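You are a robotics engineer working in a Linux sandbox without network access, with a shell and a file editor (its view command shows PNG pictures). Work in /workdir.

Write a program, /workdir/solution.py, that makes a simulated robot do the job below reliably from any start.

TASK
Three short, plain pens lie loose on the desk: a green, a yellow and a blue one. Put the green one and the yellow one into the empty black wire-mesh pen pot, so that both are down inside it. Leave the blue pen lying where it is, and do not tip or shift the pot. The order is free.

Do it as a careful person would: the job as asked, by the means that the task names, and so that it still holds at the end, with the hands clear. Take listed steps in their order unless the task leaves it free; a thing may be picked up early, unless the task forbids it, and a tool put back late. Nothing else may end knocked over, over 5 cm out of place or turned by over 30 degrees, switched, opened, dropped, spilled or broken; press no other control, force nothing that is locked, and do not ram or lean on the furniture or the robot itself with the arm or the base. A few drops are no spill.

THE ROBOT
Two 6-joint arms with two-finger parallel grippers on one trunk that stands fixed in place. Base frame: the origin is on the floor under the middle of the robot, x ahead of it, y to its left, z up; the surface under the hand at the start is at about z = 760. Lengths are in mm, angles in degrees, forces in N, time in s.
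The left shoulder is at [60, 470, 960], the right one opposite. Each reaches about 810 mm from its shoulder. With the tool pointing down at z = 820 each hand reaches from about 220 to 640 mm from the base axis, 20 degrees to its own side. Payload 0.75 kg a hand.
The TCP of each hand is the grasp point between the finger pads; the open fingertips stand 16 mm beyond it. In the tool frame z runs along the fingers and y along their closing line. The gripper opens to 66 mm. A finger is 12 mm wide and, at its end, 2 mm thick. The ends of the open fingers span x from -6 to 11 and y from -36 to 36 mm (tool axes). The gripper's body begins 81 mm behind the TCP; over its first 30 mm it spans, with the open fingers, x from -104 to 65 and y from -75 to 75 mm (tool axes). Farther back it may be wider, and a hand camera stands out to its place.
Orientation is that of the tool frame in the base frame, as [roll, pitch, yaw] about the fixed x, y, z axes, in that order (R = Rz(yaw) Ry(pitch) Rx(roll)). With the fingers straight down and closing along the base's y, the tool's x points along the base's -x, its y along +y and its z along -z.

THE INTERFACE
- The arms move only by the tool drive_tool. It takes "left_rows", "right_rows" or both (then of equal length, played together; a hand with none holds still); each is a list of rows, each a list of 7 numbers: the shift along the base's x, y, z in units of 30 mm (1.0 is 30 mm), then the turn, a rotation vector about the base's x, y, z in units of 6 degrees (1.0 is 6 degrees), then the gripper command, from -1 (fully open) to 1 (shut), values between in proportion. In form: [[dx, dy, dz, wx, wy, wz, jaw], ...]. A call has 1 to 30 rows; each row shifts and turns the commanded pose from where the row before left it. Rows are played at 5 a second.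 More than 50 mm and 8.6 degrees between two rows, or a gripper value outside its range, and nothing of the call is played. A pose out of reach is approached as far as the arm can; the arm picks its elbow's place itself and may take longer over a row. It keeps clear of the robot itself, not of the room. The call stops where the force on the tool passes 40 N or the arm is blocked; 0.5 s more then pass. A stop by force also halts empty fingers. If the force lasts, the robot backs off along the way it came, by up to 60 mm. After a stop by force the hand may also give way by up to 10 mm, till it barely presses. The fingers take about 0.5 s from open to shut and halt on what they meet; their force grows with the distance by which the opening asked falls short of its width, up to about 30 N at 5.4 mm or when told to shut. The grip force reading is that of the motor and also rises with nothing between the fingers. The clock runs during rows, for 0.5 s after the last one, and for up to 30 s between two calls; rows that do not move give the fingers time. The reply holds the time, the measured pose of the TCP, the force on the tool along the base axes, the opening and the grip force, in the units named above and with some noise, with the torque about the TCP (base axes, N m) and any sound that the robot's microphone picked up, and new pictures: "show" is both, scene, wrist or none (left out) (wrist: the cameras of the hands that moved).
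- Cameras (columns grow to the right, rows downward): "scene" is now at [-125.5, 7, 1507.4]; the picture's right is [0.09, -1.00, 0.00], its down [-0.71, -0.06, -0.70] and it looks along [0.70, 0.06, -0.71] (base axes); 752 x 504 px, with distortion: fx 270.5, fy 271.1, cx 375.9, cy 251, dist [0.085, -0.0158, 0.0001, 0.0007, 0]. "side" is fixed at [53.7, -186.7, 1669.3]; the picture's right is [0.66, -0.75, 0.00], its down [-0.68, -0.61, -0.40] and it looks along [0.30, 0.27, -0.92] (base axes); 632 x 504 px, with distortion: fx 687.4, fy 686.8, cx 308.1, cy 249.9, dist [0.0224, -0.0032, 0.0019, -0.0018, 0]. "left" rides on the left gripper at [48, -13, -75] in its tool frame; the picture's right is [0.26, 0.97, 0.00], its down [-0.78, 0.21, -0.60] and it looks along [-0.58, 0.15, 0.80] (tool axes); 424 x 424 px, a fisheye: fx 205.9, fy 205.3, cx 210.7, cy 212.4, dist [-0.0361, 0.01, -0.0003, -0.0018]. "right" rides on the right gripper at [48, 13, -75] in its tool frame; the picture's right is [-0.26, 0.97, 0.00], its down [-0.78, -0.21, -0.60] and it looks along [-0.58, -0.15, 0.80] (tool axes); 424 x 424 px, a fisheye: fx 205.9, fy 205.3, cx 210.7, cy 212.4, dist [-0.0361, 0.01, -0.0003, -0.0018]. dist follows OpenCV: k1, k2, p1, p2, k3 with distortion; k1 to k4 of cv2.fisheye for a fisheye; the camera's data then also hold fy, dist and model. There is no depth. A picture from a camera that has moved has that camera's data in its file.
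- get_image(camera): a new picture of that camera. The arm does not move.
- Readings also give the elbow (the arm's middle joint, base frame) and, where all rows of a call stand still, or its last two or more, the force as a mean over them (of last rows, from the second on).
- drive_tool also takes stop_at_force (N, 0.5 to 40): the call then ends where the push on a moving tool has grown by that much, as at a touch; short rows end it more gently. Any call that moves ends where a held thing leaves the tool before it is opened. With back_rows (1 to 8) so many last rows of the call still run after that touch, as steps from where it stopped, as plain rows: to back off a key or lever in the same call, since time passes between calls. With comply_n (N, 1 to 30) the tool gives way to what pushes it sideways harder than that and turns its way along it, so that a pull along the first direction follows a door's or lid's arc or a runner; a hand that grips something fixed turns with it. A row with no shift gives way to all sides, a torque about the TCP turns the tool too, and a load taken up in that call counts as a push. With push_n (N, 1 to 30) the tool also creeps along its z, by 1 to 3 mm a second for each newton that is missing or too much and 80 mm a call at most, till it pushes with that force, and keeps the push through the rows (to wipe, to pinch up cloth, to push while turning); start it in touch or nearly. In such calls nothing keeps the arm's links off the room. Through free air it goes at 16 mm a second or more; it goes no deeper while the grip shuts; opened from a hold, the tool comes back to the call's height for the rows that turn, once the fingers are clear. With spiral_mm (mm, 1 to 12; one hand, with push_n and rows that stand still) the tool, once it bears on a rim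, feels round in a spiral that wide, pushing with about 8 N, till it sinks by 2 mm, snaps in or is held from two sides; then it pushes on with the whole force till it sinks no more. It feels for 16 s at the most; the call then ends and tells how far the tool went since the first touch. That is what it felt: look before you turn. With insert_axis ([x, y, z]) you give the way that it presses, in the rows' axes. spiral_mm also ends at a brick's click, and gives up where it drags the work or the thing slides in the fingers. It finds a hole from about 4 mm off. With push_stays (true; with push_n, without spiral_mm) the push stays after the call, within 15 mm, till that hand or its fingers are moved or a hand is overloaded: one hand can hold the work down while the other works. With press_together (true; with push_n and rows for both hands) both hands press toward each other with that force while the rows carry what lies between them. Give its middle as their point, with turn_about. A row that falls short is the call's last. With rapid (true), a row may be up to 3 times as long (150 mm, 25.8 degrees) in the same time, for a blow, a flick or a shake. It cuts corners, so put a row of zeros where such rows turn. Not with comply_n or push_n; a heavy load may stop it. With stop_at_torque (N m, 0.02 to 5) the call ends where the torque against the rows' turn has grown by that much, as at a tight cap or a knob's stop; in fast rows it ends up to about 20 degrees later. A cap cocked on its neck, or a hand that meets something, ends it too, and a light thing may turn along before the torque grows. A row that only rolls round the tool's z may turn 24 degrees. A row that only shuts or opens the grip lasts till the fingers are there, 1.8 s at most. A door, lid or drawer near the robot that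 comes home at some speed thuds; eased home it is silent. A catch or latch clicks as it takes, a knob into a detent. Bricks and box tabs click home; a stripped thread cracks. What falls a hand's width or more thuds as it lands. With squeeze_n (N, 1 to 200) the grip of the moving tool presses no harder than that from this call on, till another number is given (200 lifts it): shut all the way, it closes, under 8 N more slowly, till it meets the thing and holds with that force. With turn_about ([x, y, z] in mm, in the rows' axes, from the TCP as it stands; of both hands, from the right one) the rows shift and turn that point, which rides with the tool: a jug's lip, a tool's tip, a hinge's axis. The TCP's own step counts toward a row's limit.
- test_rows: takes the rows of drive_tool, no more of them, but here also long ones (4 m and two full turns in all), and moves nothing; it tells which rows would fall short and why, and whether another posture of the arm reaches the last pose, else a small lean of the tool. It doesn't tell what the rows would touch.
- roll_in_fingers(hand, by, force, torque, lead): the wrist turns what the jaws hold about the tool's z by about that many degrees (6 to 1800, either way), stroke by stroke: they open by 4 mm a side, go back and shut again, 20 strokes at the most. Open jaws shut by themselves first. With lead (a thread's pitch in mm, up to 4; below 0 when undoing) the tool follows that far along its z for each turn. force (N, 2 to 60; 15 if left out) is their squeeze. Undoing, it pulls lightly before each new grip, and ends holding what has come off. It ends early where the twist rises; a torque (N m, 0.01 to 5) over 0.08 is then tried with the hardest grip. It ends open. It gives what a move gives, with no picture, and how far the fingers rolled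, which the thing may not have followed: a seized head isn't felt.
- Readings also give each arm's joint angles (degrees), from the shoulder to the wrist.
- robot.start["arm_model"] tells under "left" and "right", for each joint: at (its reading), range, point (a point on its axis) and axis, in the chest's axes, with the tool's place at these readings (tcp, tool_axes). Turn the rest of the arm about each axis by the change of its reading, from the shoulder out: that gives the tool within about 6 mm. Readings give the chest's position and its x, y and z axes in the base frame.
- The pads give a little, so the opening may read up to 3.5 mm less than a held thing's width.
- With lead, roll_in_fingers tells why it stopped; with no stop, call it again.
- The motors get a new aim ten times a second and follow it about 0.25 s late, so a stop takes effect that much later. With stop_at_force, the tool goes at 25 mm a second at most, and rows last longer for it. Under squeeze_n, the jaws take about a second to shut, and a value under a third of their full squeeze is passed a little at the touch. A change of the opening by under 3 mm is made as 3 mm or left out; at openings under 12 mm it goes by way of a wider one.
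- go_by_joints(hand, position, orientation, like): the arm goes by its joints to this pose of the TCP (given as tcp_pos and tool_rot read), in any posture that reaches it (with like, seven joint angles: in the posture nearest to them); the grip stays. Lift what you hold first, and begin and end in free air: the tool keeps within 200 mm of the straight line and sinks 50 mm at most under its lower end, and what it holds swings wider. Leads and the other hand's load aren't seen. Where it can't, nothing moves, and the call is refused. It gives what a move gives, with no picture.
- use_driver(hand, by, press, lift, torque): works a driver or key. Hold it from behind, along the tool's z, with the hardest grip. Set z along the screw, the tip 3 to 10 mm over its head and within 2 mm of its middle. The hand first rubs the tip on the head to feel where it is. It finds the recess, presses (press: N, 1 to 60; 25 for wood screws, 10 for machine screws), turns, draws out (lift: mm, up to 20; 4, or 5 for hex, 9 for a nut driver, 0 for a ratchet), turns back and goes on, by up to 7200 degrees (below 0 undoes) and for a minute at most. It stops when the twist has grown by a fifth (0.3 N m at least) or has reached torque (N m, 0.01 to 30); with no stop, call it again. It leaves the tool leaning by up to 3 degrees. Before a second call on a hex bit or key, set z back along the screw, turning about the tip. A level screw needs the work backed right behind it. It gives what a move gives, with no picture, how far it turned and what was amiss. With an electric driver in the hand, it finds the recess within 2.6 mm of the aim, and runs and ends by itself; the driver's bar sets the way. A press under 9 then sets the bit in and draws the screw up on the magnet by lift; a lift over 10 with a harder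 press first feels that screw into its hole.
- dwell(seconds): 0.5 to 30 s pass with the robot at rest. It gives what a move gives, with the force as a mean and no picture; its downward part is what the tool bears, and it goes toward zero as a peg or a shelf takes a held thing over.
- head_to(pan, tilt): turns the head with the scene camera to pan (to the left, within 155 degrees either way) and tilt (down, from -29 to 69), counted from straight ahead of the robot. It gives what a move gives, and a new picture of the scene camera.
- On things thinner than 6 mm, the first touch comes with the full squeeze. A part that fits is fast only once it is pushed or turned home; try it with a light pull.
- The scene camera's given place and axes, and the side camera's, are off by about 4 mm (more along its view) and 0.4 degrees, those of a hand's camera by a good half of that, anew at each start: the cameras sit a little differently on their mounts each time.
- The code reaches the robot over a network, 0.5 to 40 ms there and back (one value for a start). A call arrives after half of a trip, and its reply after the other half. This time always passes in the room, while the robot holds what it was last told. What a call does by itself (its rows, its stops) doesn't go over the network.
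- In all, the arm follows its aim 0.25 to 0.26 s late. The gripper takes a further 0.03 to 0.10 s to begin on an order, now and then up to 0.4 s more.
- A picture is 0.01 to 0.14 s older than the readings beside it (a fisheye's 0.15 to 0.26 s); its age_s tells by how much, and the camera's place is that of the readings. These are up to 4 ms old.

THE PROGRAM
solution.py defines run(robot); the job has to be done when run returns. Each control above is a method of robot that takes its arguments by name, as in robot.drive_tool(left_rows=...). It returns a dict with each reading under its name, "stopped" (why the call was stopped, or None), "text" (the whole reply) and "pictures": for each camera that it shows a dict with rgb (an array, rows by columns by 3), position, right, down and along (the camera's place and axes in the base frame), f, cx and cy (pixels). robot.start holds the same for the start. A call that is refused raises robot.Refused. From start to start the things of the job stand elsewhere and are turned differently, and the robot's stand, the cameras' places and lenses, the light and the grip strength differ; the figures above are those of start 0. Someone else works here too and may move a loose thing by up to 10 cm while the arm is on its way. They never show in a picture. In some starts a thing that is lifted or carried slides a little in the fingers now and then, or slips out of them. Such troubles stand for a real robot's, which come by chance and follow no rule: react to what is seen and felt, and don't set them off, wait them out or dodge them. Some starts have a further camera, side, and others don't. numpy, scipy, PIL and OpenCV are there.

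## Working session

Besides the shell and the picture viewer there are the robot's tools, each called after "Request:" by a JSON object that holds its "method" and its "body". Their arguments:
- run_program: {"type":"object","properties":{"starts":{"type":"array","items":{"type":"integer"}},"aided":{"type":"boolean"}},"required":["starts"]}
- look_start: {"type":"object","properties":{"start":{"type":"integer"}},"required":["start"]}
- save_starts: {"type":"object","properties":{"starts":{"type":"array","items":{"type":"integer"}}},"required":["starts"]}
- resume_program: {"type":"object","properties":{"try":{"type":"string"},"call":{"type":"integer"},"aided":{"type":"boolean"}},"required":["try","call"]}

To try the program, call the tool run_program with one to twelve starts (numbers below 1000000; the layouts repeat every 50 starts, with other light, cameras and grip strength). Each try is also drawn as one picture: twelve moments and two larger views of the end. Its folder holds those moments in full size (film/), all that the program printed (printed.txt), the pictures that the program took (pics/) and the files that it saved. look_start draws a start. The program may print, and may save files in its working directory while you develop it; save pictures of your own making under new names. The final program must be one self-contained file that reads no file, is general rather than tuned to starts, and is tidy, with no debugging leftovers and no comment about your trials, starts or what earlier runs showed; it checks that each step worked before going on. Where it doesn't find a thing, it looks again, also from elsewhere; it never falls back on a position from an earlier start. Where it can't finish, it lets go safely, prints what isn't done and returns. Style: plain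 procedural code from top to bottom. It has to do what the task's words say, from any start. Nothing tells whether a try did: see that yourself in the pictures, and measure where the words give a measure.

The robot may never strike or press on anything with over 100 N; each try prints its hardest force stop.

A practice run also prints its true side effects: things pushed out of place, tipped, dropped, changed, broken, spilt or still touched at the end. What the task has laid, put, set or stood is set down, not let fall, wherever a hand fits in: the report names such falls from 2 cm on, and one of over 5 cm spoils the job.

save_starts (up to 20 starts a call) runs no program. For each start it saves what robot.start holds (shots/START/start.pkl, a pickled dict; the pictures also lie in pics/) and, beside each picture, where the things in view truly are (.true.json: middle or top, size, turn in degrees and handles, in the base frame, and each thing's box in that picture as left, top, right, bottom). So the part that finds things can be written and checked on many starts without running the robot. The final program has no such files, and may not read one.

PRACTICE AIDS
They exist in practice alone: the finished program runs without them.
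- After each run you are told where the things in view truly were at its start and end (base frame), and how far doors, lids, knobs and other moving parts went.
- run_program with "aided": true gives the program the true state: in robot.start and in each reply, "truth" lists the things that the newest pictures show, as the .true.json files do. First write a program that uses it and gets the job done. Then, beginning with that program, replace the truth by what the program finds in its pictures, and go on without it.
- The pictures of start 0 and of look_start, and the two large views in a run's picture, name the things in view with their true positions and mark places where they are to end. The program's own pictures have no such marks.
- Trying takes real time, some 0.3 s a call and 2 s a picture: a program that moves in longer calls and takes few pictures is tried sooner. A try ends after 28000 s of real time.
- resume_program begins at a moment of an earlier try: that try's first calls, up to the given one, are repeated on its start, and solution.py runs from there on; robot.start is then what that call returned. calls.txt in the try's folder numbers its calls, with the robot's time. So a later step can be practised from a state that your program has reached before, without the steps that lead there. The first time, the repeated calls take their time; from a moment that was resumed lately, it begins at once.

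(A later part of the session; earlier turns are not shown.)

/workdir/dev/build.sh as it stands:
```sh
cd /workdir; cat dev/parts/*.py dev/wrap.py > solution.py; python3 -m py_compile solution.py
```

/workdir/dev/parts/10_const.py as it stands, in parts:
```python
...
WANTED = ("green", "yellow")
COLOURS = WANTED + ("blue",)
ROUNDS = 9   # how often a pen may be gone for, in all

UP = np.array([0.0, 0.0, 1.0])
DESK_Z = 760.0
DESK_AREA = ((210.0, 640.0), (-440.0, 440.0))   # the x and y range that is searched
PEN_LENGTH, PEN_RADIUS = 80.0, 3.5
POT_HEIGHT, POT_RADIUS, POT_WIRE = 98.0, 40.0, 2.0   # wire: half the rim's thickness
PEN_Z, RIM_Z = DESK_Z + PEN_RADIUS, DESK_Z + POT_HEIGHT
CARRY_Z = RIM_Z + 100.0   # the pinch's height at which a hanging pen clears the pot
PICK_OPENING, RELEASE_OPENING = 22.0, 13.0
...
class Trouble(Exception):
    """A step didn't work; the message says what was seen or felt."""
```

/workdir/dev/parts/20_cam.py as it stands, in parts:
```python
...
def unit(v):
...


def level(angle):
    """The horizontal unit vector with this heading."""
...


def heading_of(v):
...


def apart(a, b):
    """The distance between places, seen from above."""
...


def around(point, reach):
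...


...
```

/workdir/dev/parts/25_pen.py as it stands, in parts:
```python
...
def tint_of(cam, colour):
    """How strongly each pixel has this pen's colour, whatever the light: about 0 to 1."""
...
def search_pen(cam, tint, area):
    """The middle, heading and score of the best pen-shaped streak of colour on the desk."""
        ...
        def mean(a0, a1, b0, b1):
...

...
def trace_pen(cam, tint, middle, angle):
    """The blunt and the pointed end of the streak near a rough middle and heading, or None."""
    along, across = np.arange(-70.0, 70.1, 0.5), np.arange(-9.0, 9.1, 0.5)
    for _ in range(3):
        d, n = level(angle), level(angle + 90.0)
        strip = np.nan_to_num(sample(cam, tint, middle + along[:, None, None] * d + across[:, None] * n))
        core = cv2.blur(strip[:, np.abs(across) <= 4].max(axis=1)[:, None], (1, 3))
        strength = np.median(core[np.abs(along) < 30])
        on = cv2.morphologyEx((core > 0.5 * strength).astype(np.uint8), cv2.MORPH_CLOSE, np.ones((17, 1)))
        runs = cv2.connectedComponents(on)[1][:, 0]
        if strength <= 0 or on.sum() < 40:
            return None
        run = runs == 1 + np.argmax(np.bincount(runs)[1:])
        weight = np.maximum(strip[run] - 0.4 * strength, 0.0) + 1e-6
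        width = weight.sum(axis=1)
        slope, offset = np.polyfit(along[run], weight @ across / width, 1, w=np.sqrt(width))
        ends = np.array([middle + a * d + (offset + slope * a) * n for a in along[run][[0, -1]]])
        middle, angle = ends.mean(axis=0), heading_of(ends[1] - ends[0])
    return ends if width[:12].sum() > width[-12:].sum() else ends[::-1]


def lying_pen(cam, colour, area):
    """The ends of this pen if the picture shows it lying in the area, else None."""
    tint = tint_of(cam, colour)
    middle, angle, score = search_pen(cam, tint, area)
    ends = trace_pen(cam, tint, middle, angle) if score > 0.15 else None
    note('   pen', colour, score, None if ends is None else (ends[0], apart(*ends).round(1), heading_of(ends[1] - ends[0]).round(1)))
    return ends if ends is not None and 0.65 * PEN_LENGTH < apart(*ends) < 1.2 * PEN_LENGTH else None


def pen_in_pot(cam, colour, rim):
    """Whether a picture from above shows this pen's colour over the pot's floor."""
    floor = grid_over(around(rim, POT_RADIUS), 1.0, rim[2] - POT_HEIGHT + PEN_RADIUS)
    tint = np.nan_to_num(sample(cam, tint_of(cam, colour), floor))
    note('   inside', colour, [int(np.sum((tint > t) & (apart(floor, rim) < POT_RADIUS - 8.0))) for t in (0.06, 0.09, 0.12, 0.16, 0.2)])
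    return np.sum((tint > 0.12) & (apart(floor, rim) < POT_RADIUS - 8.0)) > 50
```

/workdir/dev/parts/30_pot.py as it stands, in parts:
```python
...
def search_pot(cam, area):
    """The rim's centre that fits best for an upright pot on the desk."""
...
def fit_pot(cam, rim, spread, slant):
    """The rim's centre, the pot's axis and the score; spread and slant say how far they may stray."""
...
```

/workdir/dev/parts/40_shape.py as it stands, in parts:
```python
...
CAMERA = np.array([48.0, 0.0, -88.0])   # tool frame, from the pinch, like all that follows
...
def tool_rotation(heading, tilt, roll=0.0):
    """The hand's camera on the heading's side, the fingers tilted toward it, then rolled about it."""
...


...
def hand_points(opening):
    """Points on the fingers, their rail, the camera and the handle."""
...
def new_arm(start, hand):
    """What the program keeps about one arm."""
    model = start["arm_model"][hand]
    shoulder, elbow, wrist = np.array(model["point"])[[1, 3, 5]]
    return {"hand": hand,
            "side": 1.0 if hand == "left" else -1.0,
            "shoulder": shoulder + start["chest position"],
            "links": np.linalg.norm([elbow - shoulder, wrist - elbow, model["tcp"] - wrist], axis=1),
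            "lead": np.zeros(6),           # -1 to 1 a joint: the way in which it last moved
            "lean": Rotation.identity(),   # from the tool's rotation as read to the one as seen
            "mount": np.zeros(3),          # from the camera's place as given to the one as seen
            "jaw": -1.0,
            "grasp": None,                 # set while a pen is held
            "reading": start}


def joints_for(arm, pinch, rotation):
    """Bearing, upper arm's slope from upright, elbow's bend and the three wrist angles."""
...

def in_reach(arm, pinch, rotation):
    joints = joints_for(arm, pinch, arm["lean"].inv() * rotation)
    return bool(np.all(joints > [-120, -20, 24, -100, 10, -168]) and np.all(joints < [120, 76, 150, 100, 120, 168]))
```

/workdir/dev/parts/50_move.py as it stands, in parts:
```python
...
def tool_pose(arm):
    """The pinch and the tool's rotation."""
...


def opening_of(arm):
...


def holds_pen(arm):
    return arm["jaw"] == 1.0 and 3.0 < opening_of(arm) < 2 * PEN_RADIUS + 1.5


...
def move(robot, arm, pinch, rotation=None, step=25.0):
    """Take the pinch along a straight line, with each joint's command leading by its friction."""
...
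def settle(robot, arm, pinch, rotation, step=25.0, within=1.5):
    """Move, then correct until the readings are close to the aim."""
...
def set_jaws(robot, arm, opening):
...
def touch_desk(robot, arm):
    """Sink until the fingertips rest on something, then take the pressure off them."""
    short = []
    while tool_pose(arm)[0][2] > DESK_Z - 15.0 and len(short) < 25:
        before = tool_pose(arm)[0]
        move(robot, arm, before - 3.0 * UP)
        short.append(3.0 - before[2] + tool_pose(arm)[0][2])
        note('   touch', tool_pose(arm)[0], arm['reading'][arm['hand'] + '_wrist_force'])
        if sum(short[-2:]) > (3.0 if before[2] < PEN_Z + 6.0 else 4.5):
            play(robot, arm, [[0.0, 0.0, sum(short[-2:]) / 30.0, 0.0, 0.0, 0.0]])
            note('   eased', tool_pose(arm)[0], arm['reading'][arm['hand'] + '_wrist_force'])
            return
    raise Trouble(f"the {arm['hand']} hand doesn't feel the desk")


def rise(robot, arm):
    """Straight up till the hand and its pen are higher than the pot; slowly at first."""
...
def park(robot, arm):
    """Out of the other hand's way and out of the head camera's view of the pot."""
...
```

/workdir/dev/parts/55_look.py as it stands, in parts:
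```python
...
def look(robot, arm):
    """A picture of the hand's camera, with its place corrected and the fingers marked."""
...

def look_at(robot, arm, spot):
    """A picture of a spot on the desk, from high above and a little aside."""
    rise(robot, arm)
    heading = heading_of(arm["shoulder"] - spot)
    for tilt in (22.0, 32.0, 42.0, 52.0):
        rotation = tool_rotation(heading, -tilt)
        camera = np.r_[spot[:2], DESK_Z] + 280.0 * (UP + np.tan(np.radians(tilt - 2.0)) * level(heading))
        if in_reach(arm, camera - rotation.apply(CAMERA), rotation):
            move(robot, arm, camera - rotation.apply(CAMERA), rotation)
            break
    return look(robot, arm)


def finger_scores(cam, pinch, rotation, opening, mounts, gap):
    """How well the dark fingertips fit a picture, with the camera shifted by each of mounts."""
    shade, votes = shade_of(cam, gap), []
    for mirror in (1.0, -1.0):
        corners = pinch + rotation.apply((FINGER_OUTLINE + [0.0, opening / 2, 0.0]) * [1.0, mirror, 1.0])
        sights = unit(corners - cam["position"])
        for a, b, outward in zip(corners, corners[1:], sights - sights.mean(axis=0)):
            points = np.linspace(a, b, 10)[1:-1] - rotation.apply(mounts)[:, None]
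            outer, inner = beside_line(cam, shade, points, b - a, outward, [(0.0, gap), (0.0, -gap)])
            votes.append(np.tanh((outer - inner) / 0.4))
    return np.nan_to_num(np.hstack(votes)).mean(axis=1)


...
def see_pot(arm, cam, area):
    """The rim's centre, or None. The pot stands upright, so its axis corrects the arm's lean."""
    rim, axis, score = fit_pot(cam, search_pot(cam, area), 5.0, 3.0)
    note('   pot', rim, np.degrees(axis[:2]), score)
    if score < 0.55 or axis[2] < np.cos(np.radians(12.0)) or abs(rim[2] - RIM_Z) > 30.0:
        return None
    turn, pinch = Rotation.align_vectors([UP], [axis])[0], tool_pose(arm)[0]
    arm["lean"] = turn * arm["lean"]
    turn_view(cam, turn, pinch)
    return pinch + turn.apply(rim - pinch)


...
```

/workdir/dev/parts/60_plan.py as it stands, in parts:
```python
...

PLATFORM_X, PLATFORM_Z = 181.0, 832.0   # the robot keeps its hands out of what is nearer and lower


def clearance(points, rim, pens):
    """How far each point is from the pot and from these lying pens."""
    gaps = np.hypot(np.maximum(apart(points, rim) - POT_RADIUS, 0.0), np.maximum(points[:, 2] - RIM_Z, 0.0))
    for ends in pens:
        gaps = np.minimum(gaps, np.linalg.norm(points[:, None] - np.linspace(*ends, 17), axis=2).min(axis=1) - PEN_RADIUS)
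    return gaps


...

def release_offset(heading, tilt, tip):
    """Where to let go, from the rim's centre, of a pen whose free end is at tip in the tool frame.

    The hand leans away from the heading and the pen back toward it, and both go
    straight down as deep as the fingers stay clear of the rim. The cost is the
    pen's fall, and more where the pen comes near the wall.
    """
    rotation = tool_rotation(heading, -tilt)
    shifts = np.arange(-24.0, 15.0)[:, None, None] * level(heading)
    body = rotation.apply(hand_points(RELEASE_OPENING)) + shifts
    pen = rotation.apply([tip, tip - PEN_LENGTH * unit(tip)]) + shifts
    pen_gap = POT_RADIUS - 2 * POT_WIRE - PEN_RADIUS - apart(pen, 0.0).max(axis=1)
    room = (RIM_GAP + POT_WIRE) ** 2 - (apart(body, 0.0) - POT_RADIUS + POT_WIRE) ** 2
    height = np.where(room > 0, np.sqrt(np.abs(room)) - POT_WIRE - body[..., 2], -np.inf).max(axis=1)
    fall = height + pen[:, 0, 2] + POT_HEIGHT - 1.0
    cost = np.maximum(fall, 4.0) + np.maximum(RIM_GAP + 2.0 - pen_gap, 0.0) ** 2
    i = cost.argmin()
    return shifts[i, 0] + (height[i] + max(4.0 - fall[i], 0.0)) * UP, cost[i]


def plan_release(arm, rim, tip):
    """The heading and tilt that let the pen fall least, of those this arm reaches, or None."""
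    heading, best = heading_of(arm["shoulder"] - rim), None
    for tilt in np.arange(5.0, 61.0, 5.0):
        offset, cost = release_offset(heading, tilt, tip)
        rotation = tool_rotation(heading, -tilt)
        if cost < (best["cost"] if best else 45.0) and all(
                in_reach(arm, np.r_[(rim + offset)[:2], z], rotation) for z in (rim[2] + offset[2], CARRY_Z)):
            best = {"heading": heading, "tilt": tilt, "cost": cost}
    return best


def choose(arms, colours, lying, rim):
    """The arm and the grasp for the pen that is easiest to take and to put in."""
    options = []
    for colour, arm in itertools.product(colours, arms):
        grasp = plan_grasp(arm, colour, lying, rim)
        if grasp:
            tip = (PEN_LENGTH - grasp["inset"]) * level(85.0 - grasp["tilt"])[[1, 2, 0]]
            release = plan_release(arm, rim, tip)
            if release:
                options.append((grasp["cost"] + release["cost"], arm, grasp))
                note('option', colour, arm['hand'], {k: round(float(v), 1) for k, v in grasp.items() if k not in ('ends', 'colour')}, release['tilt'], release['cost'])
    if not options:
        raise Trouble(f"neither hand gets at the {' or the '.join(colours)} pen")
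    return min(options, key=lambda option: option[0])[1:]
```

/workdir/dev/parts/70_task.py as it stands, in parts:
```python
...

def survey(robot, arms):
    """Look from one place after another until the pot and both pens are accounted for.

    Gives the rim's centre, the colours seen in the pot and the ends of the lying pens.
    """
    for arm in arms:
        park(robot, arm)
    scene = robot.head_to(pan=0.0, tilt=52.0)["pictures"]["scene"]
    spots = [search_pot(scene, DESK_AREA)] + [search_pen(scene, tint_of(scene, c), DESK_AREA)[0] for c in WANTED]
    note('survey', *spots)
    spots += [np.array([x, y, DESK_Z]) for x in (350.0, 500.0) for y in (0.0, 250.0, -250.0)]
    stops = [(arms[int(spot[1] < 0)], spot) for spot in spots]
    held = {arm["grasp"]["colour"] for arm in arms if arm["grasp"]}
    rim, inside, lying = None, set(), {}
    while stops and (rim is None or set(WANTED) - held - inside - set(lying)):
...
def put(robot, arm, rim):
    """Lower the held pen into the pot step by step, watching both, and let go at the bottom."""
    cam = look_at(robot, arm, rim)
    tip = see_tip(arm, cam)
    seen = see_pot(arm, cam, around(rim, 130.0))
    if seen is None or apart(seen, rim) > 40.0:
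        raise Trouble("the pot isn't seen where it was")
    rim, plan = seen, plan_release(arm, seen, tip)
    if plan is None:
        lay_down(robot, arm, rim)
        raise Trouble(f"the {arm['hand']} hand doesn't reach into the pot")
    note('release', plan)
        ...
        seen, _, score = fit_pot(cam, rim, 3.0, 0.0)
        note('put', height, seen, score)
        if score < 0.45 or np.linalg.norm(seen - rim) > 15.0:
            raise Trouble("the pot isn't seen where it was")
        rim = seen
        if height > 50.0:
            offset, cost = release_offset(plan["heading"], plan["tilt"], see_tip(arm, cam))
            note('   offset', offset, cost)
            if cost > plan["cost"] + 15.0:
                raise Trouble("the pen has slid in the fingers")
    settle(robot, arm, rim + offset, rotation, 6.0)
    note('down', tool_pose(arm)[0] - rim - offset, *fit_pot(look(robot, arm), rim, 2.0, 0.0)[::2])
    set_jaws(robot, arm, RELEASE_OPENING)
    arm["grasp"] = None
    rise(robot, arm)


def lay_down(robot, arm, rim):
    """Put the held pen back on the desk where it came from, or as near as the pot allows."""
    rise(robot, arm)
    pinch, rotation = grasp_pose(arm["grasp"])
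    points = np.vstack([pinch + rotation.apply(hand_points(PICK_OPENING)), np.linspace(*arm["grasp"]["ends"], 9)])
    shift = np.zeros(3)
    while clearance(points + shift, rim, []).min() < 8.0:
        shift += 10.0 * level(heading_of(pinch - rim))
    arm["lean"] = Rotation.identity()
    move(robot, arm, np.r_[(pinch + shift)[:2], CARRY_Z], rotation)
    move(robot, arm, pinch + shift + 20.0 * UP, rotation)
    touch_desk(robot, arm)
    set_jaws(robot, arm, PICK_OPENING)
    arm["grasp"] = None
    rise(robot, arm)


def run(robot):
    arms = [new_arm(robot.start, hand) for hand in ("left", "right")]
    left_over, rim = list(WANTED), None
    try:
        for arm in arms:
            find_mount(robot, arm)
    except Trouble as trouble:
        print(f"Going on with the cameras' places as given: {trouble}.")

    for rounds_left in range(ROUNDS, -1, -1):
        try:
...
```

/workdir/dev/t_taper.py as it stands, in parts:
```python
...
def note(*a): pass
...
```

```bash
cd /workdir && python3 - <<'EOF'
import re
def edit(f,a,b,cnt=1):
    s=open(f).read(); assert a in s,(f,a); open(f,'w').write(s.replace(a,b,cnt))
def between(f,a,b,new):
    s=open(f).read(); i=s.index(a); j=s.index(b,i) if b else len(s); open(f,'w').write(s[:i]+new+s[j:])
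P='dev/parts/'
edit(P+'10_const.py','COLOURS = WANTED + ("blue",)\nROUNDS = 9 ','ROUNDS = 12 ')
between(P+'25_pen.py','        weight = np.maximum(strip[run]','def pen_in_pot','''        weight = np.maximum(strip[run] - 0.4 * strength, 0.0) + 1e-6
        mass = weight.sum(axis=1)
        slope, offset = np.polyfit(along[run], weight @ across / mass, 1, w=np.sqrt(mass))
        ends = np.array([middle + a * d + (offset + slope * a) * n for a in along[run][[0, -1]]])
        middle, angle = ends.mean(axis=0), heading_of(ends[1] - ends[0])
    width = np.sum(strip[run] > 0.5 * strip[run].max(axis=1, keepdims=True), axis=1)
    return ends if width[1:9].sum() > width[-9:-1].sum() else ends[::-1]


def lying_pen(cam, colour, area):
    """The ends of as much of this pen as the picture shows on the desk in the area, or None."""
    tint = tint_of(cam, colour)
    middle, angle, score = search_pen(cam, tint, area)
    ends = trace_pen(cam, tint, middle, angle) if score > 0.15 else None
    note('   pen', colour, score, None if ends is None else (ends[0], apart(*ends), heading_of(ends[1] - ends[0])))
    return ends


def is_whole(ends):
    return ends is not None and 0.78 * PEN_LENGTH < apart(*ends) < 1.15 * PEN_LENGTH


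''')
between(P+'40_shape.py','def in_reach',None,'''def strain(arm, pinch, rotation):
    """0 for an easy posture, more near the ends of the joints' ranges, infinite beyond them.

    The ranges stop short of a straight elbow or wrist, where the force readings go wild.
    """
    joints = joints_for(arm, pinch, arm["lean"].inv() * rotation)
    room = np.minimum(joints - [-120, -20, 28, -125, 10, -168], [120, 76, 150, 125, 120, 168] - joints)
    return np.inf if room.min() < 0 else 6.0 * np.sum(np.maximum(1.0 - room / [5, 12, 25, 15, 10, 10], 0.0) ** 2)
''')
edit(P+'40_shape.py','''            "grasp": None, ''','''            "setbacks": 0,                 # picks that didn't work
            "grasp": None, ''')
edit(P+'50_move.py',"if sum(short[-2:]) > (3.0 if before[2] < PEN_Z + 6.0 else 4.5):","if sum(short[-2:]) > 4.7:")
between(P+'55_look.py','def look_at','def finger_scores','''def look_at(robot, arm, spot):
    """A picture of a spot on the desk from high above and a little aside; None if out of reach."""
    arm["lean"] = Rotation.identity()
    heading = heading_of(arm["shoulder"] - spot)
    for tilt in (22.0, 32.0, 42.0):
        rotation = tool_rotation(heading, -tilt)
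        camera = np.r_[spot[:2], DESK_Z] + 280.0 * (UP + np.tan(np.radians(tilt - 2.0)) * level(heading))
        if strain(arm, camera - rotation.apply(CAMERA), rotation) < np.inf:
            rise(robot, arm)
            move(robot, arm, camera - rotation.apply(CAMERA), rotation)
            return look(robot, arm)
    return None


''')
edit(P+'55_look.py','fit_pot(cam, search_pot(cam, area), 5.0, 3.0)','fit_pot(cam, search_pot(cam, area), 6.0, 4.0)')
between(P+'60_plan.py','def clearance','def release_offset','''def clearance(points, rim, blue):
    """How far each point is from the pot and, if its ends are known, from the blue pen."""
    gaps = np.hypot(np.maximum(apart(points, rim) - POT_RADIUS, 0.0), np.maximum(points[:, 2] - RIM_Z, 0.0))
    if blue is not None:
        to_blue = np.linalg.norm(points[:, None] - np.linspace(*blue, 17), axis=2).min(axis=1)
        gaps = np.minimum(gaps, to_blue - PEN_RADIUS)
    return gaps


def grasp_pose(grasp, height=0.0):
    """The pinch and rotation for taking a lying pen near the first of its ends, or on the way there.

    Higher up, the hand stays back so that its fingers don't hide the pen.
    """
    near, far = grasp["ends"]
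    heading = heading_of(far - near) + grasp["yaw"]
    back = np.interp(height, [20.0, 120.0, 200.0], [0.0, 45.0, 110.0])
    return (near + grasp["inset"] * unit(far - near) + height * UP - back * level(heading),
            tool_rotation(heading, grasp["tilt"], grasp["roll"]))


def plan_grasp(arm, ends, rim, blue):
    """The least awkward grasp by the first end that touches nothing else, or None."""
    body, best = hand_points(PICK_OPENING), None
    doubt = 0.05 * np.linalg.norm(body, axis=1)   # the tool's lean is known only roughly
    for tilt, yaw, roll in itertools.product((38.0, 30.0), (0.0, -10.0, 10.0, -20.0, 20.0, -30.0, 30.0),
                                             (0.0, -8.0, 8.0, -15.0, 15.0)):
        cost = (38.0 - tilt) + (yaw / 10) ** 2 + (roll / 5) ** 2
        if best and cost >= best["cost"]:
            continue
        grasp = {"ends": ends, "inset": 9.0, "tilt": tilt, "yaw": yaw, "roll": roll}
        way = [grasp_pose(grasp, height)[0] for height in (0.0, 50.0, 90.0, 200.0)]
        pinch, rotation = grasp_pose(grasp)
        turned = rotation.apply(body)
        gap = min(np.min(clearance(place + turned, rim, blue) - doubt) for place in way[:3])
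        if yaw:   # the pen swings into line as the fingers shut
            swept = level(heading_of(ends[1] - ends[0]) + np.linspace(0.0, yaw, 4)[1:])
            tips = np.vstack([pinch + reach * swept for reach in (25.0, 40.0, 55.0, 70.0)])
            gap = min(gap, clearance(tips, rim, blue).min() - PEN_RADIUS)
        if gap < 3.0 or np.any(np.all((pinch + turned)[:, [0, 2]] < PLATFORM, axis=1)):
            continue
        beyond = (pinch + turned)[:, 0].max() - ends[:, 0].max()   # the desk's far side is crowded
        cost += max(18.0 - gap, 0.0) ** 2 / 6 + max(beyond - 40.0, 0.0) / 6
        cost += max(strain(arm, place, rotation) for place in (pinch - 8.0 * UP, *way[2:], np.r_[pinch[:2], CARRY_Z]))
        if cost < (best["cost"] if best else np.inf):
            best = dict(grasp, cost=cost, gap=gap)
    return best


''')
edit(P+'60_plan.py','PLATFORM_X, PLATFORM_Z = 181.0, 832.0   # the robot keeps its hands out of what is nearer and lower','PLATFORM = (181.0, 832.0)   # x, z: the robot keeps its hands out of what is nearer and lower')
between(P+'60_plan.py','def plan_release',None,'''def plan_release(arm, rim, tip):
    """The heading and tilt that let the pen fall least, of those this arm reaches, or None."""
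    heading, best = heading_of(arm["shoulder"] - rim), None
    for tilt in np.arange(5.0, 61.0, 5.0):
        offset, fall = release_offset(heading, tilt, tip)
        places = (rim + offset, np.r_[(rim + offset)[:2], CARRY_Z])
        cost = fall + max(strain(arm, place, tool_rotation(heading, -tilt)) for place in places)
        if fall < 42.0 and cost < (best["cost"] if best else np.inf):
            best = {"heading": heading, "tilt": tilt, "fall": fall, "cost": cost}
    return best


def choose(arms, colour, ends, rim, blue):
    """The arm and the grasp with which this pen is easiest to take and to put in."""
    options = []
    for arm, turned in itertools.product(arms, (ends, ends[::-1])):
        arm["lean"] = Rotation.identity()
        grasp = plan_grasp(arm, turned, rim, blue)
        if grasp:
            tip = (PEN_LENGTH - grasp["inset"]) * level(86.0 - grasp["tilt"])[[1, 2, 0]]
            release = plan_release(arm, rim, tip)
            if release:
                options.append((grasp["cost"] + release["cost"] + 3.0 * arm["setbacks"], arm, dict(grasp, colour=colour)))
                note('option', colour, arm['hand'], {k: v for k, v in grasp.items() if k != 'ends'}, release['tilt'], release['fall'], release['cost'])
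    if not options:
        raise Trouble(f"neither hand gets at the {colour} pen")
    return min(options, key=lambda option: option[0])[1:]
''')
between(P+'70_task.py','def survey','def put','''LOOKOUTS = [np.array([x, y, DESK_Z]) for y in (0.0, 220.0, -220.0) for x in (330.0, 480.0)]


def make_room(robot, arms, arm):
    for other in arms:
        if other is not arm:
            park(robot, other)


def find_pot(robot, arms, scene):
    """The rim's centre, and a hand's picture of the pot from above."""
    for spot, arm in itertools.product([search_pot(scene, DESK_AREA)] + LOOKOUTS, arms):
        make_room(robot, arms, arm)
        for _ in range(2):
            cam = look_at(robot, arm, spot)
            rim = see_pot(arm, cam, DESK_AREA) if cam else None
            if rim is None:
                break
            if apart(rim, spot) < 50.0:
                return rim, cam
            spot = rim
    raise Trouble("the pot isn't to be seen")


def find_pen(robot, arms, scene, colour, rim):
    """The pen's ends, the pot's rim and the blue pen's ends, as a hand sees them from over the pen."""
    for first_spot in [search_pen(scene, tint_of(scene, colour), DESK_AREA)[0]] + LOOKOUTS:
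        for arm in sorted(arms, key=lambda arm: apart(arm["shoulder"], first_spot)):
            make_room(robot, arms, arm)
            spot = first_spot
            for _ in range(2):
                cam = look_at(robot, arm, spot)
                if not cam:
                    break
                seen = see_pot(arm, cam, around(rim, 70.0))
                ends = lying_pen(cam, colour, DESK_AREA)
                if ends is None:
                    break
                if is_whole(ends) and apart(ends.mean(axis=0), spot) < 60.0:
                    return ends, rim if seen is None else seen, lying_pen(cam, "blue", around(spot, 150.0))
                spot = ends.mean(axis=0)
    raise Trouble(f"the {colour} pen isn't to be seen")


def follow_pen(cam, grasp, slack):
    """The grasp with the pen's ends as seen now, if they are still about where they were."""
    ends = lying_pen(cam, grasp["colour"], around(grasp["ends"].mean(axis=0), slack + 10.0))
    if is_whole(ends):
        for turned, inset in ((ends, 9.0), (ends[::-1], 13.0)):   # the point is no hold
            if apart(turned, grasp["ends"]).max() < slack and np.diff(turned, axis=0)[0] @ np.diff(grasp["ends"], axis=0)[0] > 0:
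                return dict(grasp, ends=turned, inset=inset)
    raise Trouble(f"the {grasp['colour']} pen isn't seen where it was")


def check_pot(cam, rim):
    """Raise Trouble if the picture shows that the pot has gone to another place."""
    there = fit_pot(cam, rim, 6.0, 1.0)[2]
    seen, _, score = fit_pot(cam, search_pot(cam, around(rim, 130.0)), 4.0, 1.0)
    note('   pot?', there, seen, score)
    if there < 0.4 and score > 0.6 and apart(seen, rim) > 25.0:
        raise Trouble("the pot isn't where it was")


def pick(robot, arm, grasp, rim):
    """Come down on the pen step by step, watching it and the pot, and lift it."""
    rise(robot, arm)
    set_jaws(robot, arm, PICK_OPENING)
    move(robot, arm, *grasp_pose(grasp, 200.0))
    cam = look(robot, arm)
    seen = see_pot(arm, cam, around(rim, 150.0))
    grasp = follow_pen(cam, grasp, 60.0)
    if seen is not None:
        rim = seen
        again = plan_grasp(arm, grasp["ends"], rim, lying_pen(cam, "blue", around(grasp["ends"][0], 150.0)))
        if again is None:
            raise Trouble(f"there is no room to take the {grasp['colour']} pen")
        grasp.update(again)
        note('again', {k: v for k, v in grasp.items() if k != 'ends'})
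    for height, slack in ((120.0, 30.0), (60.0, 25.0), (20.0, 20.0)):
        move(robot, arm, *grasp_pose(grasp, height))
        cam = look(robot, arm)
        note('pick', height, tool_pose(arm)[0] - grasp_pose(grasp, height)[0])
        grasp = follow_pen(cam, grasp, slack)
        if height > 20.0:
            check_pot(cam, rim)
    settle(robot, arm, *grasp_pose(grasp, 12.0), within=2.5)
    touch_desk(robot, arm)
    arm["grasp"] = grasp
    set_jaws(robot, arm, 0.0)
    note('shut', tool_pose(arm)[0] - grasp_pose(grasp)[0], grasp['inset'], opening_of(arm), arm['reading'][arm['hand'] + '_wrist_force'])
    if not holds_pen(arm):
        raise Trouble(f"the fingers have missed the {grasp['colour']} pen")
    rise(robot, arm)


''')
edit(P+'70_task.py','''    cam = look_at(robot, arm, rim)
    tip''','''    cam = look_at(robot, arm, rim) or look(robot, arm)
    tip''')
edit(P+'70_task.py','if cost > plan["cost"] + 15.0:','if cost > plan["fall"] + 12.0:')
edit(P+'70_task.py','clearance(points + shift, rim, [])','clearance(points + shift, rim, None)')
between(P+'70_task.py','    for rounds_left in','    for arm in arms:\n        try:','''    for turn in range(ROUNDS + 1):
        try:
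            for arm in arms:
                check_grip(robot, arm)
                park(robot, arm)
            holder = next((arm for arm in arms if arm["grasp"]), None)
            scene = robot.head_to(pan=0.0, tilt=52.0)["pictures"]["scene"]
            note('ROUND', turn)
            rim, cam = find_pot(robot, arms if turn % 2 else arms[::-1], scene)
            left_over = [colour for colour in WANTED
                         if (holder and holder["grasp"]["colour"] == colour) or not pen_in_pot(cam, colour, rim)]
            if not left_over or turn == ROUNDS:
                break
            if holder:
                make_room(robot, arms, holder)
            else:
                colour = left_over[turn % len(left_over)]
                ends, rim, blue = find_pen(robot, arms, scene, colour, rim)
                holder, grasp = choose(arms, colour, ends, rim, blue)
                make_room(robot, arms, holder)
                holder["setbacks"] += 1
                pick(robot, holder, grasp, rim)
                holder["setbacks"] -= 1
            put(robot, holder, rim)
        except Trouble as trouble:
            note('TROUBLE', str(trouble))
            print(f"Looking again: {trouble}.")

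''')
edit(P+'70_task.py','def run(robot):','''def check_grip(robot, arm):
    """After a step that didn't work: keep a pen that is held firmly, and else open the fingers."""
    if arm["grasp"]:
        set_jaws(robot, arm, 0.0)
        if not holds_pen(arm):
            arm["grasp"] = None
            set_jaws(robot, arm, RELEASE_OPENING)


def run(robot):''')
edit(P+'50_move.py','return arm["jaw"] == 1.0 and 3.0 < opening_of(arm)','return 3.8 < opening_of(arm)')
EOF
sh dev/build.sh; cat > dev/show.sh <<'EOF'
# show.sh RUN : short view of notes
grep -v "touch\|eased\|inside\|blue" /workdir/runs/$1/notes.txt | cut -c1-${2:-140}
EOF
cat > dev/summ.py <<'EOF'
import sys,glob,pickle,numpy as np,re
for run in sorted(sum([glob.glob(f'/workdir/runs/{a}*') for a in sys.argv[1:]],[]),key=lambda r:(r.split('/')[-1][:3],int(r.split('start')[-1]))):
    try: L=pickle.load(open(run+'/log.pkl','rb'))
    except Exception as e: print(run,e); continue
    T0={};T={};ev=[]
    for n,k,r in L:
        if n=='note':
            if k[0]=='TROUBLE': ev.append('T:'+re.sub(r'stopped in row (\d+) \(\w+ hand\):',r'r\1',k[1])[:60].replace('the ',''))
            if k[0]=='release': ev.append('rel%d/%d'%(k[1]['tilt'],k[1]['fall']))
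            if k[0]=='shut': ev.append('w%.1f'%k[3])
            if 'Traceback' in str(k[0]): ev.append('CRASH')
            continue
        for t in r.get('truth') or []:
            T[t['name']]=t; T0.setdefault(t['name'],t)
    out=[]
    if 'pen pot' in T:
        pot=np.array(T['pen pot']['centre'])
        out.append('pot(%d,%d) d%.1f'%(*T0['pen pot']['centre'][:2],np.linalg.norm(pot-T0['pen pot']['centre'])))
        for c in('green','yellow'):
            p=np.array(T[c+' mini pen']['centre']); out.append(c[0]+('IN' if np.linalg.norm((p-pot)[:2])<34 and p[2]<815 else '--OUT--'))
        out.append('blue d%.0f'%np.linalg.norm(np.array(T['blue mini pen']['centre'])-T0['blue mini pen']['centre']))
    print(run.split('/')[-1],*out,'|',' '.join(ev))
EOF
```

```text
(no output)
```

Request:
{"method": "run_program", "body": {"starts": [1,2,3,5,6,8], "aided": true}}

```text
start 1: the program ran to its end; ended at 248 s after 147 calls; force stops 0; side effects: none; picture: runs/020_start1/film.png
truly, at the start (base frame, mm): green mini pen middle [400.0, -120.0, 763.0], turned -70.0 degrees; pen pot middle [400.0, -19.0, 809.0], turned 28.0 degrees; yellow mini pen middle [400.0, 120.0, 763.0], turned -110.0 degrees; blue mini pen middle [400.0, 220.0, 763.0], turned -110.0 degrees; floral pocket mirror middle [541.0, -145.0, 765.0], turned -130.0 degrees; cream note card middle [540.0, 190.0, 761.0], turned -90.0 degrees; paste brush middle [323.0, 400.0, 765.0], turned -90.0 degrees; lemon print bag clip lever middle [577.0, -268.0, 781.0], turned to -0.0 degrees (shut 0.0, open 20.0); order pad middle [585.0, 40.0, 764.0], turned -86.0 degrees; paper flower middle [590.0, 285.0, 760.0], turned -80.0 degrees; ink pad lid middle [534.0, 380.0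, 775.0], turned to -0.0 degrees (shut 0.0, open 178.0); ink pad middle [534.0, 380.0, 767.0], turned -90.0 degrees; long marker cap middle [571.0, -368.0, 775.0], turned 83.0 degrees; green note card middle [640.0, 190.0, 761.0], turned -90.0 degrees; floral click pen middle [616.0, -306.0, 774.0], turned 85.0 degrees; mint sticky note pad middle [654.0, -217.0, 774.0], turned -85.0 degrees
truly, at the end (base frame, mm): green mini pen middle [398.0, -18.0, 785.0], turned 147.0 degrees; pen pot middle [395.0, -14.0, 809.0], turned 27.0 degrees; yellow mini pen middle [390.0, -16.0, 786.0], turned -82.0 degrees; paste brush middle [323.0, 400.0, 765.0], turned -90.0 degrees; blue mini pen middle [400.0, 220.0, 763.0], turned -110.0 degrees; ink pad lid middle [534.0, 380.0, 775.0], turned to -0.0 degrees (shut 0.0, open 178.0); ink pad middle [534.0, 380.0, 767.0], turned -90.0 degrees; long marker cap middle [571.0, -368.0, 775.0], turned 83.0 degrees; lemon print bag clip lever middle [577.0, -268.0, 781.0], turned to -0.0 degrees (shut 0.0, open 20.0); grey floral bag clip lever middle [570.0, -232.0, 781.0], turned to -0.0 degrees (shut 0.0, open 20.0); cream note card middle [540.0, 190.0, 761.0], turned -90.0 degrees; rubber stamp middle [550.0, 490.0, 799.0], turned -90.0 degrees; paper flower middle [590.0, 285.0, 760.0], turned -80.0 degrees; lilac crystal pen middle [605.0, -352.0, 774.0], turned 85.0 degrees; teal highlighter middle [629.0, -320.0, 776.0], turned 82.0 degrees; white pencil middle [625.0, -363.0, 774.0], turned 83.0 degrees
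truly, parts that move: lemon print bag clip lever turns from 0 (shut) to 20 (open) degrees: -0 at the start, -0 to -0 on the way, -0 at the end; ink pad lid turns from 0 (shut) to 178 (open) degrees: -0 at the start, -0 to -0 on the way, -0 at the end; correction tape supply reel turns from 0 (shut) to 360 (open) degrees: -0 at the start, -0 to -0 on the way, -0 at the end; grey floral bag clip lever turns from 0 (shut) to 20 (open) degrees: -0 at the start, -0 to -0 on the way, -0 at the end; blue pocket notebook cover turns from 0 (shut) to 175 (open) degrees: -0 at the start, -0 to -0 on the way, -0 at the end
Looking again: the left arm stopped: stopped in row 6 (left hand): the held thing left the tool; the commanded pose is now the measured one.
Done: the green and the yellow pen are in the pot.

start 2: the program ran to its end; ended at 607 s after 302 calls; force stops 0; side effects: none; picture: runs/020_start2/film.png
truly, at the start (base frame, mm): green mini pen middle [450.0, -120.0, 763.0], turned -70.0 degrees; pen pot middle [387.0, 57.0, 809.0], turned 92.0 degrees; yellow mini pen middle [450.0, 120.0, 763.0], turned -110.0 degrees; blue mini pen middle [450.0, 220.0, 763.0], turned -110.0 degrees; paste brush middle [373.0, 400.0, 765.0], turned -90.0 degrees; floral pocket mirror middle [591.0, -145.0, 765.0], turned -130.0 degrees; cream note card middle [590.0, 190.0, 761.0], turned -90.0 degrees; lemon print bag clip lever middle [627.0, -268.0, 781.0], turned to -0.0 degrees (shut 0.0, open 20.0); lemon print bag clip middle [630.0, -267.0, 775.0], turned -69.0 degrees; order pad middle [635.0, 40.0, 764.0], turned -86.0 degrees; ink pad lid middle [584.0, 380.0, 775.0], turned to -0.0 degrees (shut 0.0, open 178.0); ink pad middle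 [584.0, 380.0, 767.0], turned -90.0 degrees; paper flower middle [640.0, 285.0, 760.0], turned -80.0 degrees; pink flower magnet middle [688.0, -202.0, 783.0], turned -90.0 degrees
truly, at the end (base frame, mm): green mini pen middle [389.0, 54.0, 785.0], turned 148.0 degrees; pen pot middle [387.0, 57.0, 809.0], turned 92.0 degrees; yellow mini pen middle [437.0, 104.0, 763.0], turned -143.0 degrees; paste brush middle [373.0, 400.0, 765.0], turned -90.0 degrees; blue mini pen middle [450.0, 220.0, 763.0], turned -110.0 degrees; ink pad lid middle [584.0, 380.0, 775.0], turned to -0.0 degrees (shut 0.0, open 178.0); ink pad middle [584.0, 380.0, 767.0], turned -90.0 degrees; long marker cap middle [621.0, -368.0, 775.0], turned 83.0 degrees; lemon print bag clip lever middle [627.0, -268.0, 781.0], turned to -0.0 degrees (shut 0.0, open 20.0); grey floral bag clip lever middle [620.0, -232.0, 781.0], turned to -0.0 degrees (shut 0.0, open 20.0); lemon print bag clip middle [630.0, -267.0, 775.0], turned -69.0 degrees; rubber stamp middle [600.0, 490.0, 799.0], turned -90.0 degrees; cream note card middle [590.0, 190.0, 761.0], turned -90.0 degrees; paper flower middle [640.0, 285.0, 760.0], turned -80.0 degrees; floral pocket mirror middle [591.0, -145.0, 765.0], turned -130.0 degrees; lilac crystal pen middle [655.0, -352.0, 774.0], turned 85.0 degrees
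truly, parts that move: lemon print bag clip lever turns from 0 (shut) to 20 (open) degrees: -0 at the start, -0 to -0 on the way, -0 at the end; ink pad lid turns from 0 (shut) to 178 (open) degrees: -0 at the start, -0 to -0 on the way, -0 at the end; grey floral bag clip lever turns from 0 (shut) to 20 (open) degrees: -0 at the start, -0 to -0 on the way, -0 at the end; correction tape supply reel turns from 0 (shut) to 360 (open) degrees: -0 at the start, -0 to -0 on the way, -0 at the end; top left drawer cabinet drawer slides from 0 (shut) to 315 (open) mm: 0 at the start, 0 to 0 on the way, 0 at the end
Looking again: the yellow pen isn't seen where it was.
Looking again: the yellow pen isn't seen where it was.
Looking again: the fingers have missed the yellow pen.
Looking again: the fingers have missed the yellow pen.
Looking again: the left arm stopped: stopped in row 1 (left hand): the held thing left the tool; the commanded pose is now the measured one.
Looking again: the yellow pen isn't seen where it was.
Looking again: the yellow pen isn't seen where it was.
Looking again: the pot isn't seen where it was.
Looking again: the pot isn't seen where it was.
Looking again: the pot isn't seen where it was.
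Looking again: the pot isn't seen where it was.
Not done: the yellow pen isn't seen in the pot.

start 3: the program ran to its end; ended at 194 s after 106 calls; force stops 0; side effects: none; picture: runs/020_start3/film.png
truly, at the start (base frame, mm): green mini pen middle [400.0, -70.0, 763.0], turned -70.0 degrees; pen pot middle [328.0, 63.0, 809.0], turned -132.0 degrees; yellow mini pen middle [400.0, 170.0, 763.0], turned -110.0 degrees; blue mini pen middle [400.0, 270.0, 763.0], turned -110.0 degrees; cream note card middle [540.0, 240.0, 761.0], turned -90.0 degrees; order pad middle [585.0, 90.0, 764.0], turned -86.0 degrees; paste brush middle [323.0, 450.0, 765.0], turned -90.0 degrees; floral pocket mirror middle [541.0, -95.0, 765.0], turned -130.0 degrees; grey floral bag clip lever middle [570.0, -182.0, 781.0], turned to -0.0 degrees (shut 0.0, open 20.0); grey floral bag clip middle [572.0, -180.0, 775.0], turned -55.0 degrees; paper flower middle [590.0, 335.0, 760.0], turned -80.0 degrees; lemon print bag clip lever middle [577.0, -218.0, 781.0], turned to -0.0 degrees (shut 0.0, open 20.0); green note card middle [640.0, 240.0, 761.0], turned -90.0 degrees; ink pad lid middle [534.0, 430.0, 775.0], turned to -0.0 degrees (shut 0.0, open 178.0); lemon print bag clip middle [580.0, -217.0, 775.0], turned -69.0 degrees; ink pad middle [534.0, 430.0, 767.0], turned -90.0 degrees
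truly, at the end (base frame, mm): green mini pen middle [328.0, 62.0, 785.0], turned 162.0 degrees; pen pot middle [328.0, 63.0, 809.0], turned -132.0 degrees; yellow mini pen middle [320.0, 58.0, 786.0], turned 40.0 degrees; blue mini pen middle [400.0, 270.0, 763.0], turned -110.0 degrees; paste brush middle [323.0, 450.0, 765.0], turned -90.0 degrees; ink pad lid middle [534.0, 430.0, 775.0], turned to -0.0 degrees (shut 0.0, open 178.0); long marker cap middle [571.0, -318.0, 775.0], turned 83.0 degrees; ink pad middle [534.0, 430.0, 767.0], turned -90.0 degrees; cream note card middle [540.0, 240.0, 761.0], turned -90.0 degrees; lemon print bag clip lever middle [577.0, -218.0, 781.0], turned to -0.0 degrees (shut 0.0, open 20.0); lemon print bag clip middle [580.0, -217.0, 775.0], turned -69.0 degrees; grey floral bag clip lever middle [570.0, -182.0, 781.0], turned to -0.0 degrees (shut 0.0, open 20.0); paper flower middle [590.0, 335.0, 760.0], turned -80.0 degrees; grey floral bag clip middle [572.0, -180.0, 775.0], turned -55.0 degrees; lilac crystal pen middle [605.0, -302.0, 774.0], turned 85.0 degrees; white pencil middle [625.0, -313.0, 774.0], turned 83.0 degrees
truly, parts that move: grey floral bag clip lever turns from 0 (shut) to 20 (open) degrees: -0 at the start, -0 to -0 on the way, -0 at the end; lemon print bag clip lever turns from 0 (shut) to 20 (open) degrees: -0 at the start, -0 to -0 on the way, -0 at the end; ink pad lid turns from 0 (shut) to 178 (open) degrees: -0 at the start, -0 to -0 on the way, -0 at the end
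Done: the green and the yellow pen are in the pot.

start 5: the program ran to its end; ended at 280 s after 136 calls; force stops 0; side effects: none; picture: runs/020_start5/film.png
truly, at the start (base frame, mm): green mini pen middle [450.0, -70.0, 763.0], turned -70.0 degrees; pen pot middle [399.0, 99.0, 809.0], turned 75.0 degrees; yellow mini pen middle [450.0, 170.0, 763.0], turned -110.0 degrees; blue mini pen middle [450.0, 270.0, 763.0], turned -110.0 degrees; floral pocket mirror middle [591.0, -95.0, 765.0], turned -130.0 degrees; lemon print bag clip lever middle [627.0, -218.0, 781.0], turned to -0.0 degrees (shut 0.0, open 20.0); paste brush middle [373.0, 450.0, 765.0], turned -90.0 degrees; yellow flower magnet middle [686.0, -176.0, 783.0], turned -90.0 degrees; cream note card middle [590.0, 240.0, 761.0], turned -90.0 degrees; floral click pen middle [666.0, -256.0, 774.0], turned 85.0 degrees
truly, at the end (base frame, mm): green mini pen middle [398.0, 98.0, 784.0], turned 64.0 degrees; pen pot middle [399.0, 98.0, 809.0], turned 75.0 degrees; yellow mini pen middle [393.0, 101.0, 789.0], turned -164.0 degrees; paste brush middle [373.0, 450.0, 765.0], turned -90.0 degrees; blue mini pen middle [450.0, 270.0, 763.0], turned -110.0 degrees; ink pad lid middle [584.0, 430.0, 775.0], turned to -0.0 degrees (shut 0.0, open 178.0); ink pad middle [584.0, 430.0, 767.0], turned -90.0 degrees; cream note card middle [590.0, 240.0, 761.0], turned -90.0 degrees; lemon print bag clip lever middle [627.0, -218.0, 781.0], turned to -0.0 degrees (shut 0.0, open 20.0); paper flower middle [640.0, 335.0, 760.0], turned -80.0 degrees; grey floral bag clip lever middle [620.0, -182.0, 781.0], turned to -0.0 degrees (shut 0.0, open 20.0); lilac crystal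 pen middle [655.0, -302.0, 774.0], turned 85.0 degrees; rubber stamp middle [600.0, 540.0, 799.0], turned -90.0 degrees; white pencil middle [675.0, -313.0, 774.0], turned 83.0 degrees; teal highlighter middle [679.0, -270.0, 776.0], turned 82.0 degrees; floral click pen middle [666.0, -256.0, 774.0], turned 85.0 degrees
truly, parts that move: lemon print bag clip lever turns from 0 (shut) to 20 (open) degrees: -0 at the start, -0 to -0 on the way, -0 at the end; ink pad lid turns from 0 (shut) to 178 (open) degrees: -0 at the start, -0 to -0 on the way, -0 at the end; correction tape supply reel turns from 0 (shut) to 360 (open) degrees: -0 at the start, -0 to -0 on the way, -0 at the end; grey floral bag clip lever turns from 0 (shut) to 20 (open) degrees: -0 at the start, -0 to -0 on the way, -0 at the end; top left drawer cabinet drawer slides from 0 (shut) to 315 (open) mm: 0 at the start, 0 to 0 on the way, 0 at the end
Looking again: the yellow pen isn't seen where it was.
Looking again: the pot isn't where it was.
Done: the green and the yellow pen are in the pot.

start 6: the program ran to its end; ended at 180 s after 106 calls; force stops 0; side effects: none; picture: runs/020_start6/film.png
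truly, at the start (base frame, mm): green mini pen middle [450.0, -70.0, 763.0], turned -70.0 degrees; pen pot middle [368.0, 43.0, 809.0], turned -163.0 degrees; yellow mini pen middle [450.0, 170.0, 763.0], turned -110.0 degrees; blue mini pen middle [450.0, 270.0, 763.0], turned -110.0 degrees
truly, at the end (base frame, mm): green mini pen middle [366.0, 43.0, 785.0], turned 163.0 degrees; pen pot middle [368.0, 43.0, 809.0], turned -163.0 degrees; yellow mini pen middle [360.0, 37.0, 788.0], turned 152.0 degrees; paste brush middle [373.0, 450.0, 765.0], turned -90.0 degrees; blue mini pen middle [450.0, 270.0, 763.0], turned -110.0 degrees; ink pad lid middle [584.0, 430.0, 775.0], turned to -0.0 degrees (shut 0.0, open 178.0); ink pad middle [584.0, 430.0, 767.0], turned -90.0 degrees; cream note card middle [590.0, 240.0, 761.0], turned -90.0 degrees; lemon print bag clip lever middle [627.0, -218.0, 781.0], turned to -0.0 degrees (shut 0.0, open 20.0); grey floral bag clip lever middle [620.0, -182.0, 781.0], turned to -0.0 degrees (shut 0.0, open 20.0); lilac crystal pen middle [655.0, -302.0, 774.0], turned 85.0 degrees; paper flower middle [640.0, 335.0, 760.0], turned -80.0 degrees; white pencil middle [675.0, -313.0, 774.0], turned 83.0 degrees; rubber stamp middle [600.0, 540.0, 799.0], turned -90.0 degrees; teal highlighter middle [679.0, -271.0, 776.0], turned 82.0 degrees; floral click pen middle [666.0, -256.0, 774.0], turned 85.0 degrees
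truly, parts that move: ink pad lid turns from 0 (shut) to 178 (open) degrees: -0 at the start, -0 to -0 on the way, -0 at the end; lemon print bag clip lever turns from 0 (shut) to 20 (open) degrees: -0 at the start, -0 to -0 on the way, -0 at the end; grey floral bag clip lever turns from 0 (shut) to 20 (open) degrees: -0 at the start, -0 to -0 on the way, -0 at the end; correction tape supply reel turns from 0 (shut) to 360 (open) degrees: -0 at the start, -0 to -0 on the way, -0 at the end; top left drawer cabinet drawer slides from 0 (shut) to 315 (open) mm: 0 at the start, 0 to 0 on the way, 0 at the end
Done: the green and the yellow pen are in the pot.

start 8: the program ran to its end; ended at 175 s after 101 calls; force stops 0; side effects: none; picture: runs/020_start8/film.png
truly, at the start (base frame, mm): green mini pen middle [400.0, -120.0, 763.0], turned -70.0 degrees; pen pot middle [387.0, 13.0, 809.0], turned -169.0 degrees; yellow mini pen middle [400.0, 120.0, 763.0], turned -110.0 degrees; blue mini pen middle [400.0, 220.0, 763.0], turned -110.0 degrees; cream note card middle [540.0, 190.0, 761.0], turned -90.0 degrees; paste brush middle [323.0, 400.0, 765.0], turned -90.0 degrees; order pad middle [585.0, 40.0, 764.0], turned -86.0 degrees; paper flower middle [590.0, 285.0, 760.0], turned -80.0 degrees; ink pad lid middle [534.0, 380.0, 775.0], turned to -0.0 degrees (shut 0.0, open 178.0); ink pad middle [534.0, 380.0, 767.0], turned -90.0 degrees; green note card middle [640.0, 190.0, 761.0], turned -90.0 degrees; floral pocket mirror middle [541.0, -145.0, 765.0], turned -130.0 degrees
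truly, at the end (base frame, mm): green mini pen middle [387.0, 12.0, 785.0], turned 157.0 degrees; pen pot middle [387.0, 13.0, 809.0], turned -169.0 degrees; yellow mini pen middle [379.0, 8.0, 787.0], turned 14.0 degrees; paste brush middle [323.0, 400.0, 765.0], turned -90.0 degrees; blue mini pen middle [400.0, 220.0, 763.0], turned -110.0 degrees; ink pad lid middle [534.0, 380.0, 775.0], turned to -0.0 degrees (shut 0.0, open 178.0); ink pad middle [534.0, 380.0, 767.0], turned -90.0 degrees; long marker cap middle [571.0, -368.0, 775.0], turned 83.0 degrees; lemon print bag clip lever middle [577.0, -268.0, 781.0], turned to -0.0 degrees (shut 0.0, open 20.0); grey floral bag clip lever middle [570.0, -232.0, 781.0], turned to -0.0 degrees (shut 0.0, open 20.0); lemon print bag clip middle [580.0, -267.0, 775.0], turned -69.0 degrees; rubber stamp middle [550.0, 490.0, 799.0], turned -90.0 degrees; cream note card middle [540.0, 190.0, 761.0], turned -90.0 degrees; paper flower middle [590.0, 285.0, 760.0], turned -80.0 degrees; lilac crystal pen middle [605.0, -352.0, 774.0], turned 85.0 degrees; floral pocket mirror middle [541.0, -145.0, 765.0], turned -130.0 degrees
truly, parts that move: ink pad lid turns from 0 (shut) to 178 (open) degrees: -0 at the start, -0 to -0 on the way, -0 at the end; lemon print bag clip lever turns from 0 (shut) to 20 (open) degrees: -0 at the start, -0 to -0 on the way, -0 at the end; grey floral bag clip lever turns from 0 (shut) to 20 (open) degrees: -0 at the start, -0 to -0 on the way, -0 at the end
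Done: the green and the yellow pen are in the pot.
```

```bash
cd /workdir && python3 dev/summ.py 020
```

```text
020_start1 pot(400,-19) d7.1 gIN yIN blue d0 | w5.4 rel20/11 w5.4 T:left arm stopped: r6 held thing left tool; c w5.2 rel20/5
020_start2 pot(387,57) d0.0 gIN y--OUT-- blue d0 | w5.2 rel25/10 T:yellow pen isn't seen where it was T:yellow pen isn't seen where it was w0.0 T:fingers have missed yellow pen w0.0 T:fingers have missed yellow pen w4.4 T:left arm stopped: r1 held thing left tool; c T:yellow pen isn't seen where it was T:yellow pen isn't seen where it was w5.2 T:pot isn't seen where it was T:pot isn't seen where it was T:pot isn't seen where it was T:pot isn't seen where it was
020_start3 pot(328,63) d0.0 gIN yIN blue d0 | w5.2 rel20/8 w5.2 rel20/13
020_start5 pot(399,99) d1.0 gIN yIN blue d0 | w5.3 rel10/4 T:yellow pen isn't seen where it was T:pot isn't where it was w5.3 rel20/8
020_start6 pot(368,43) d0.0 gIN yIN blue d0 | w5.1 rel20/9 w5.4 rel20/9
020_start8 pot(387,13) d0.0 gIN yIN blue d0 | w5.2 rel20/9 w5.2 rel20/11
```

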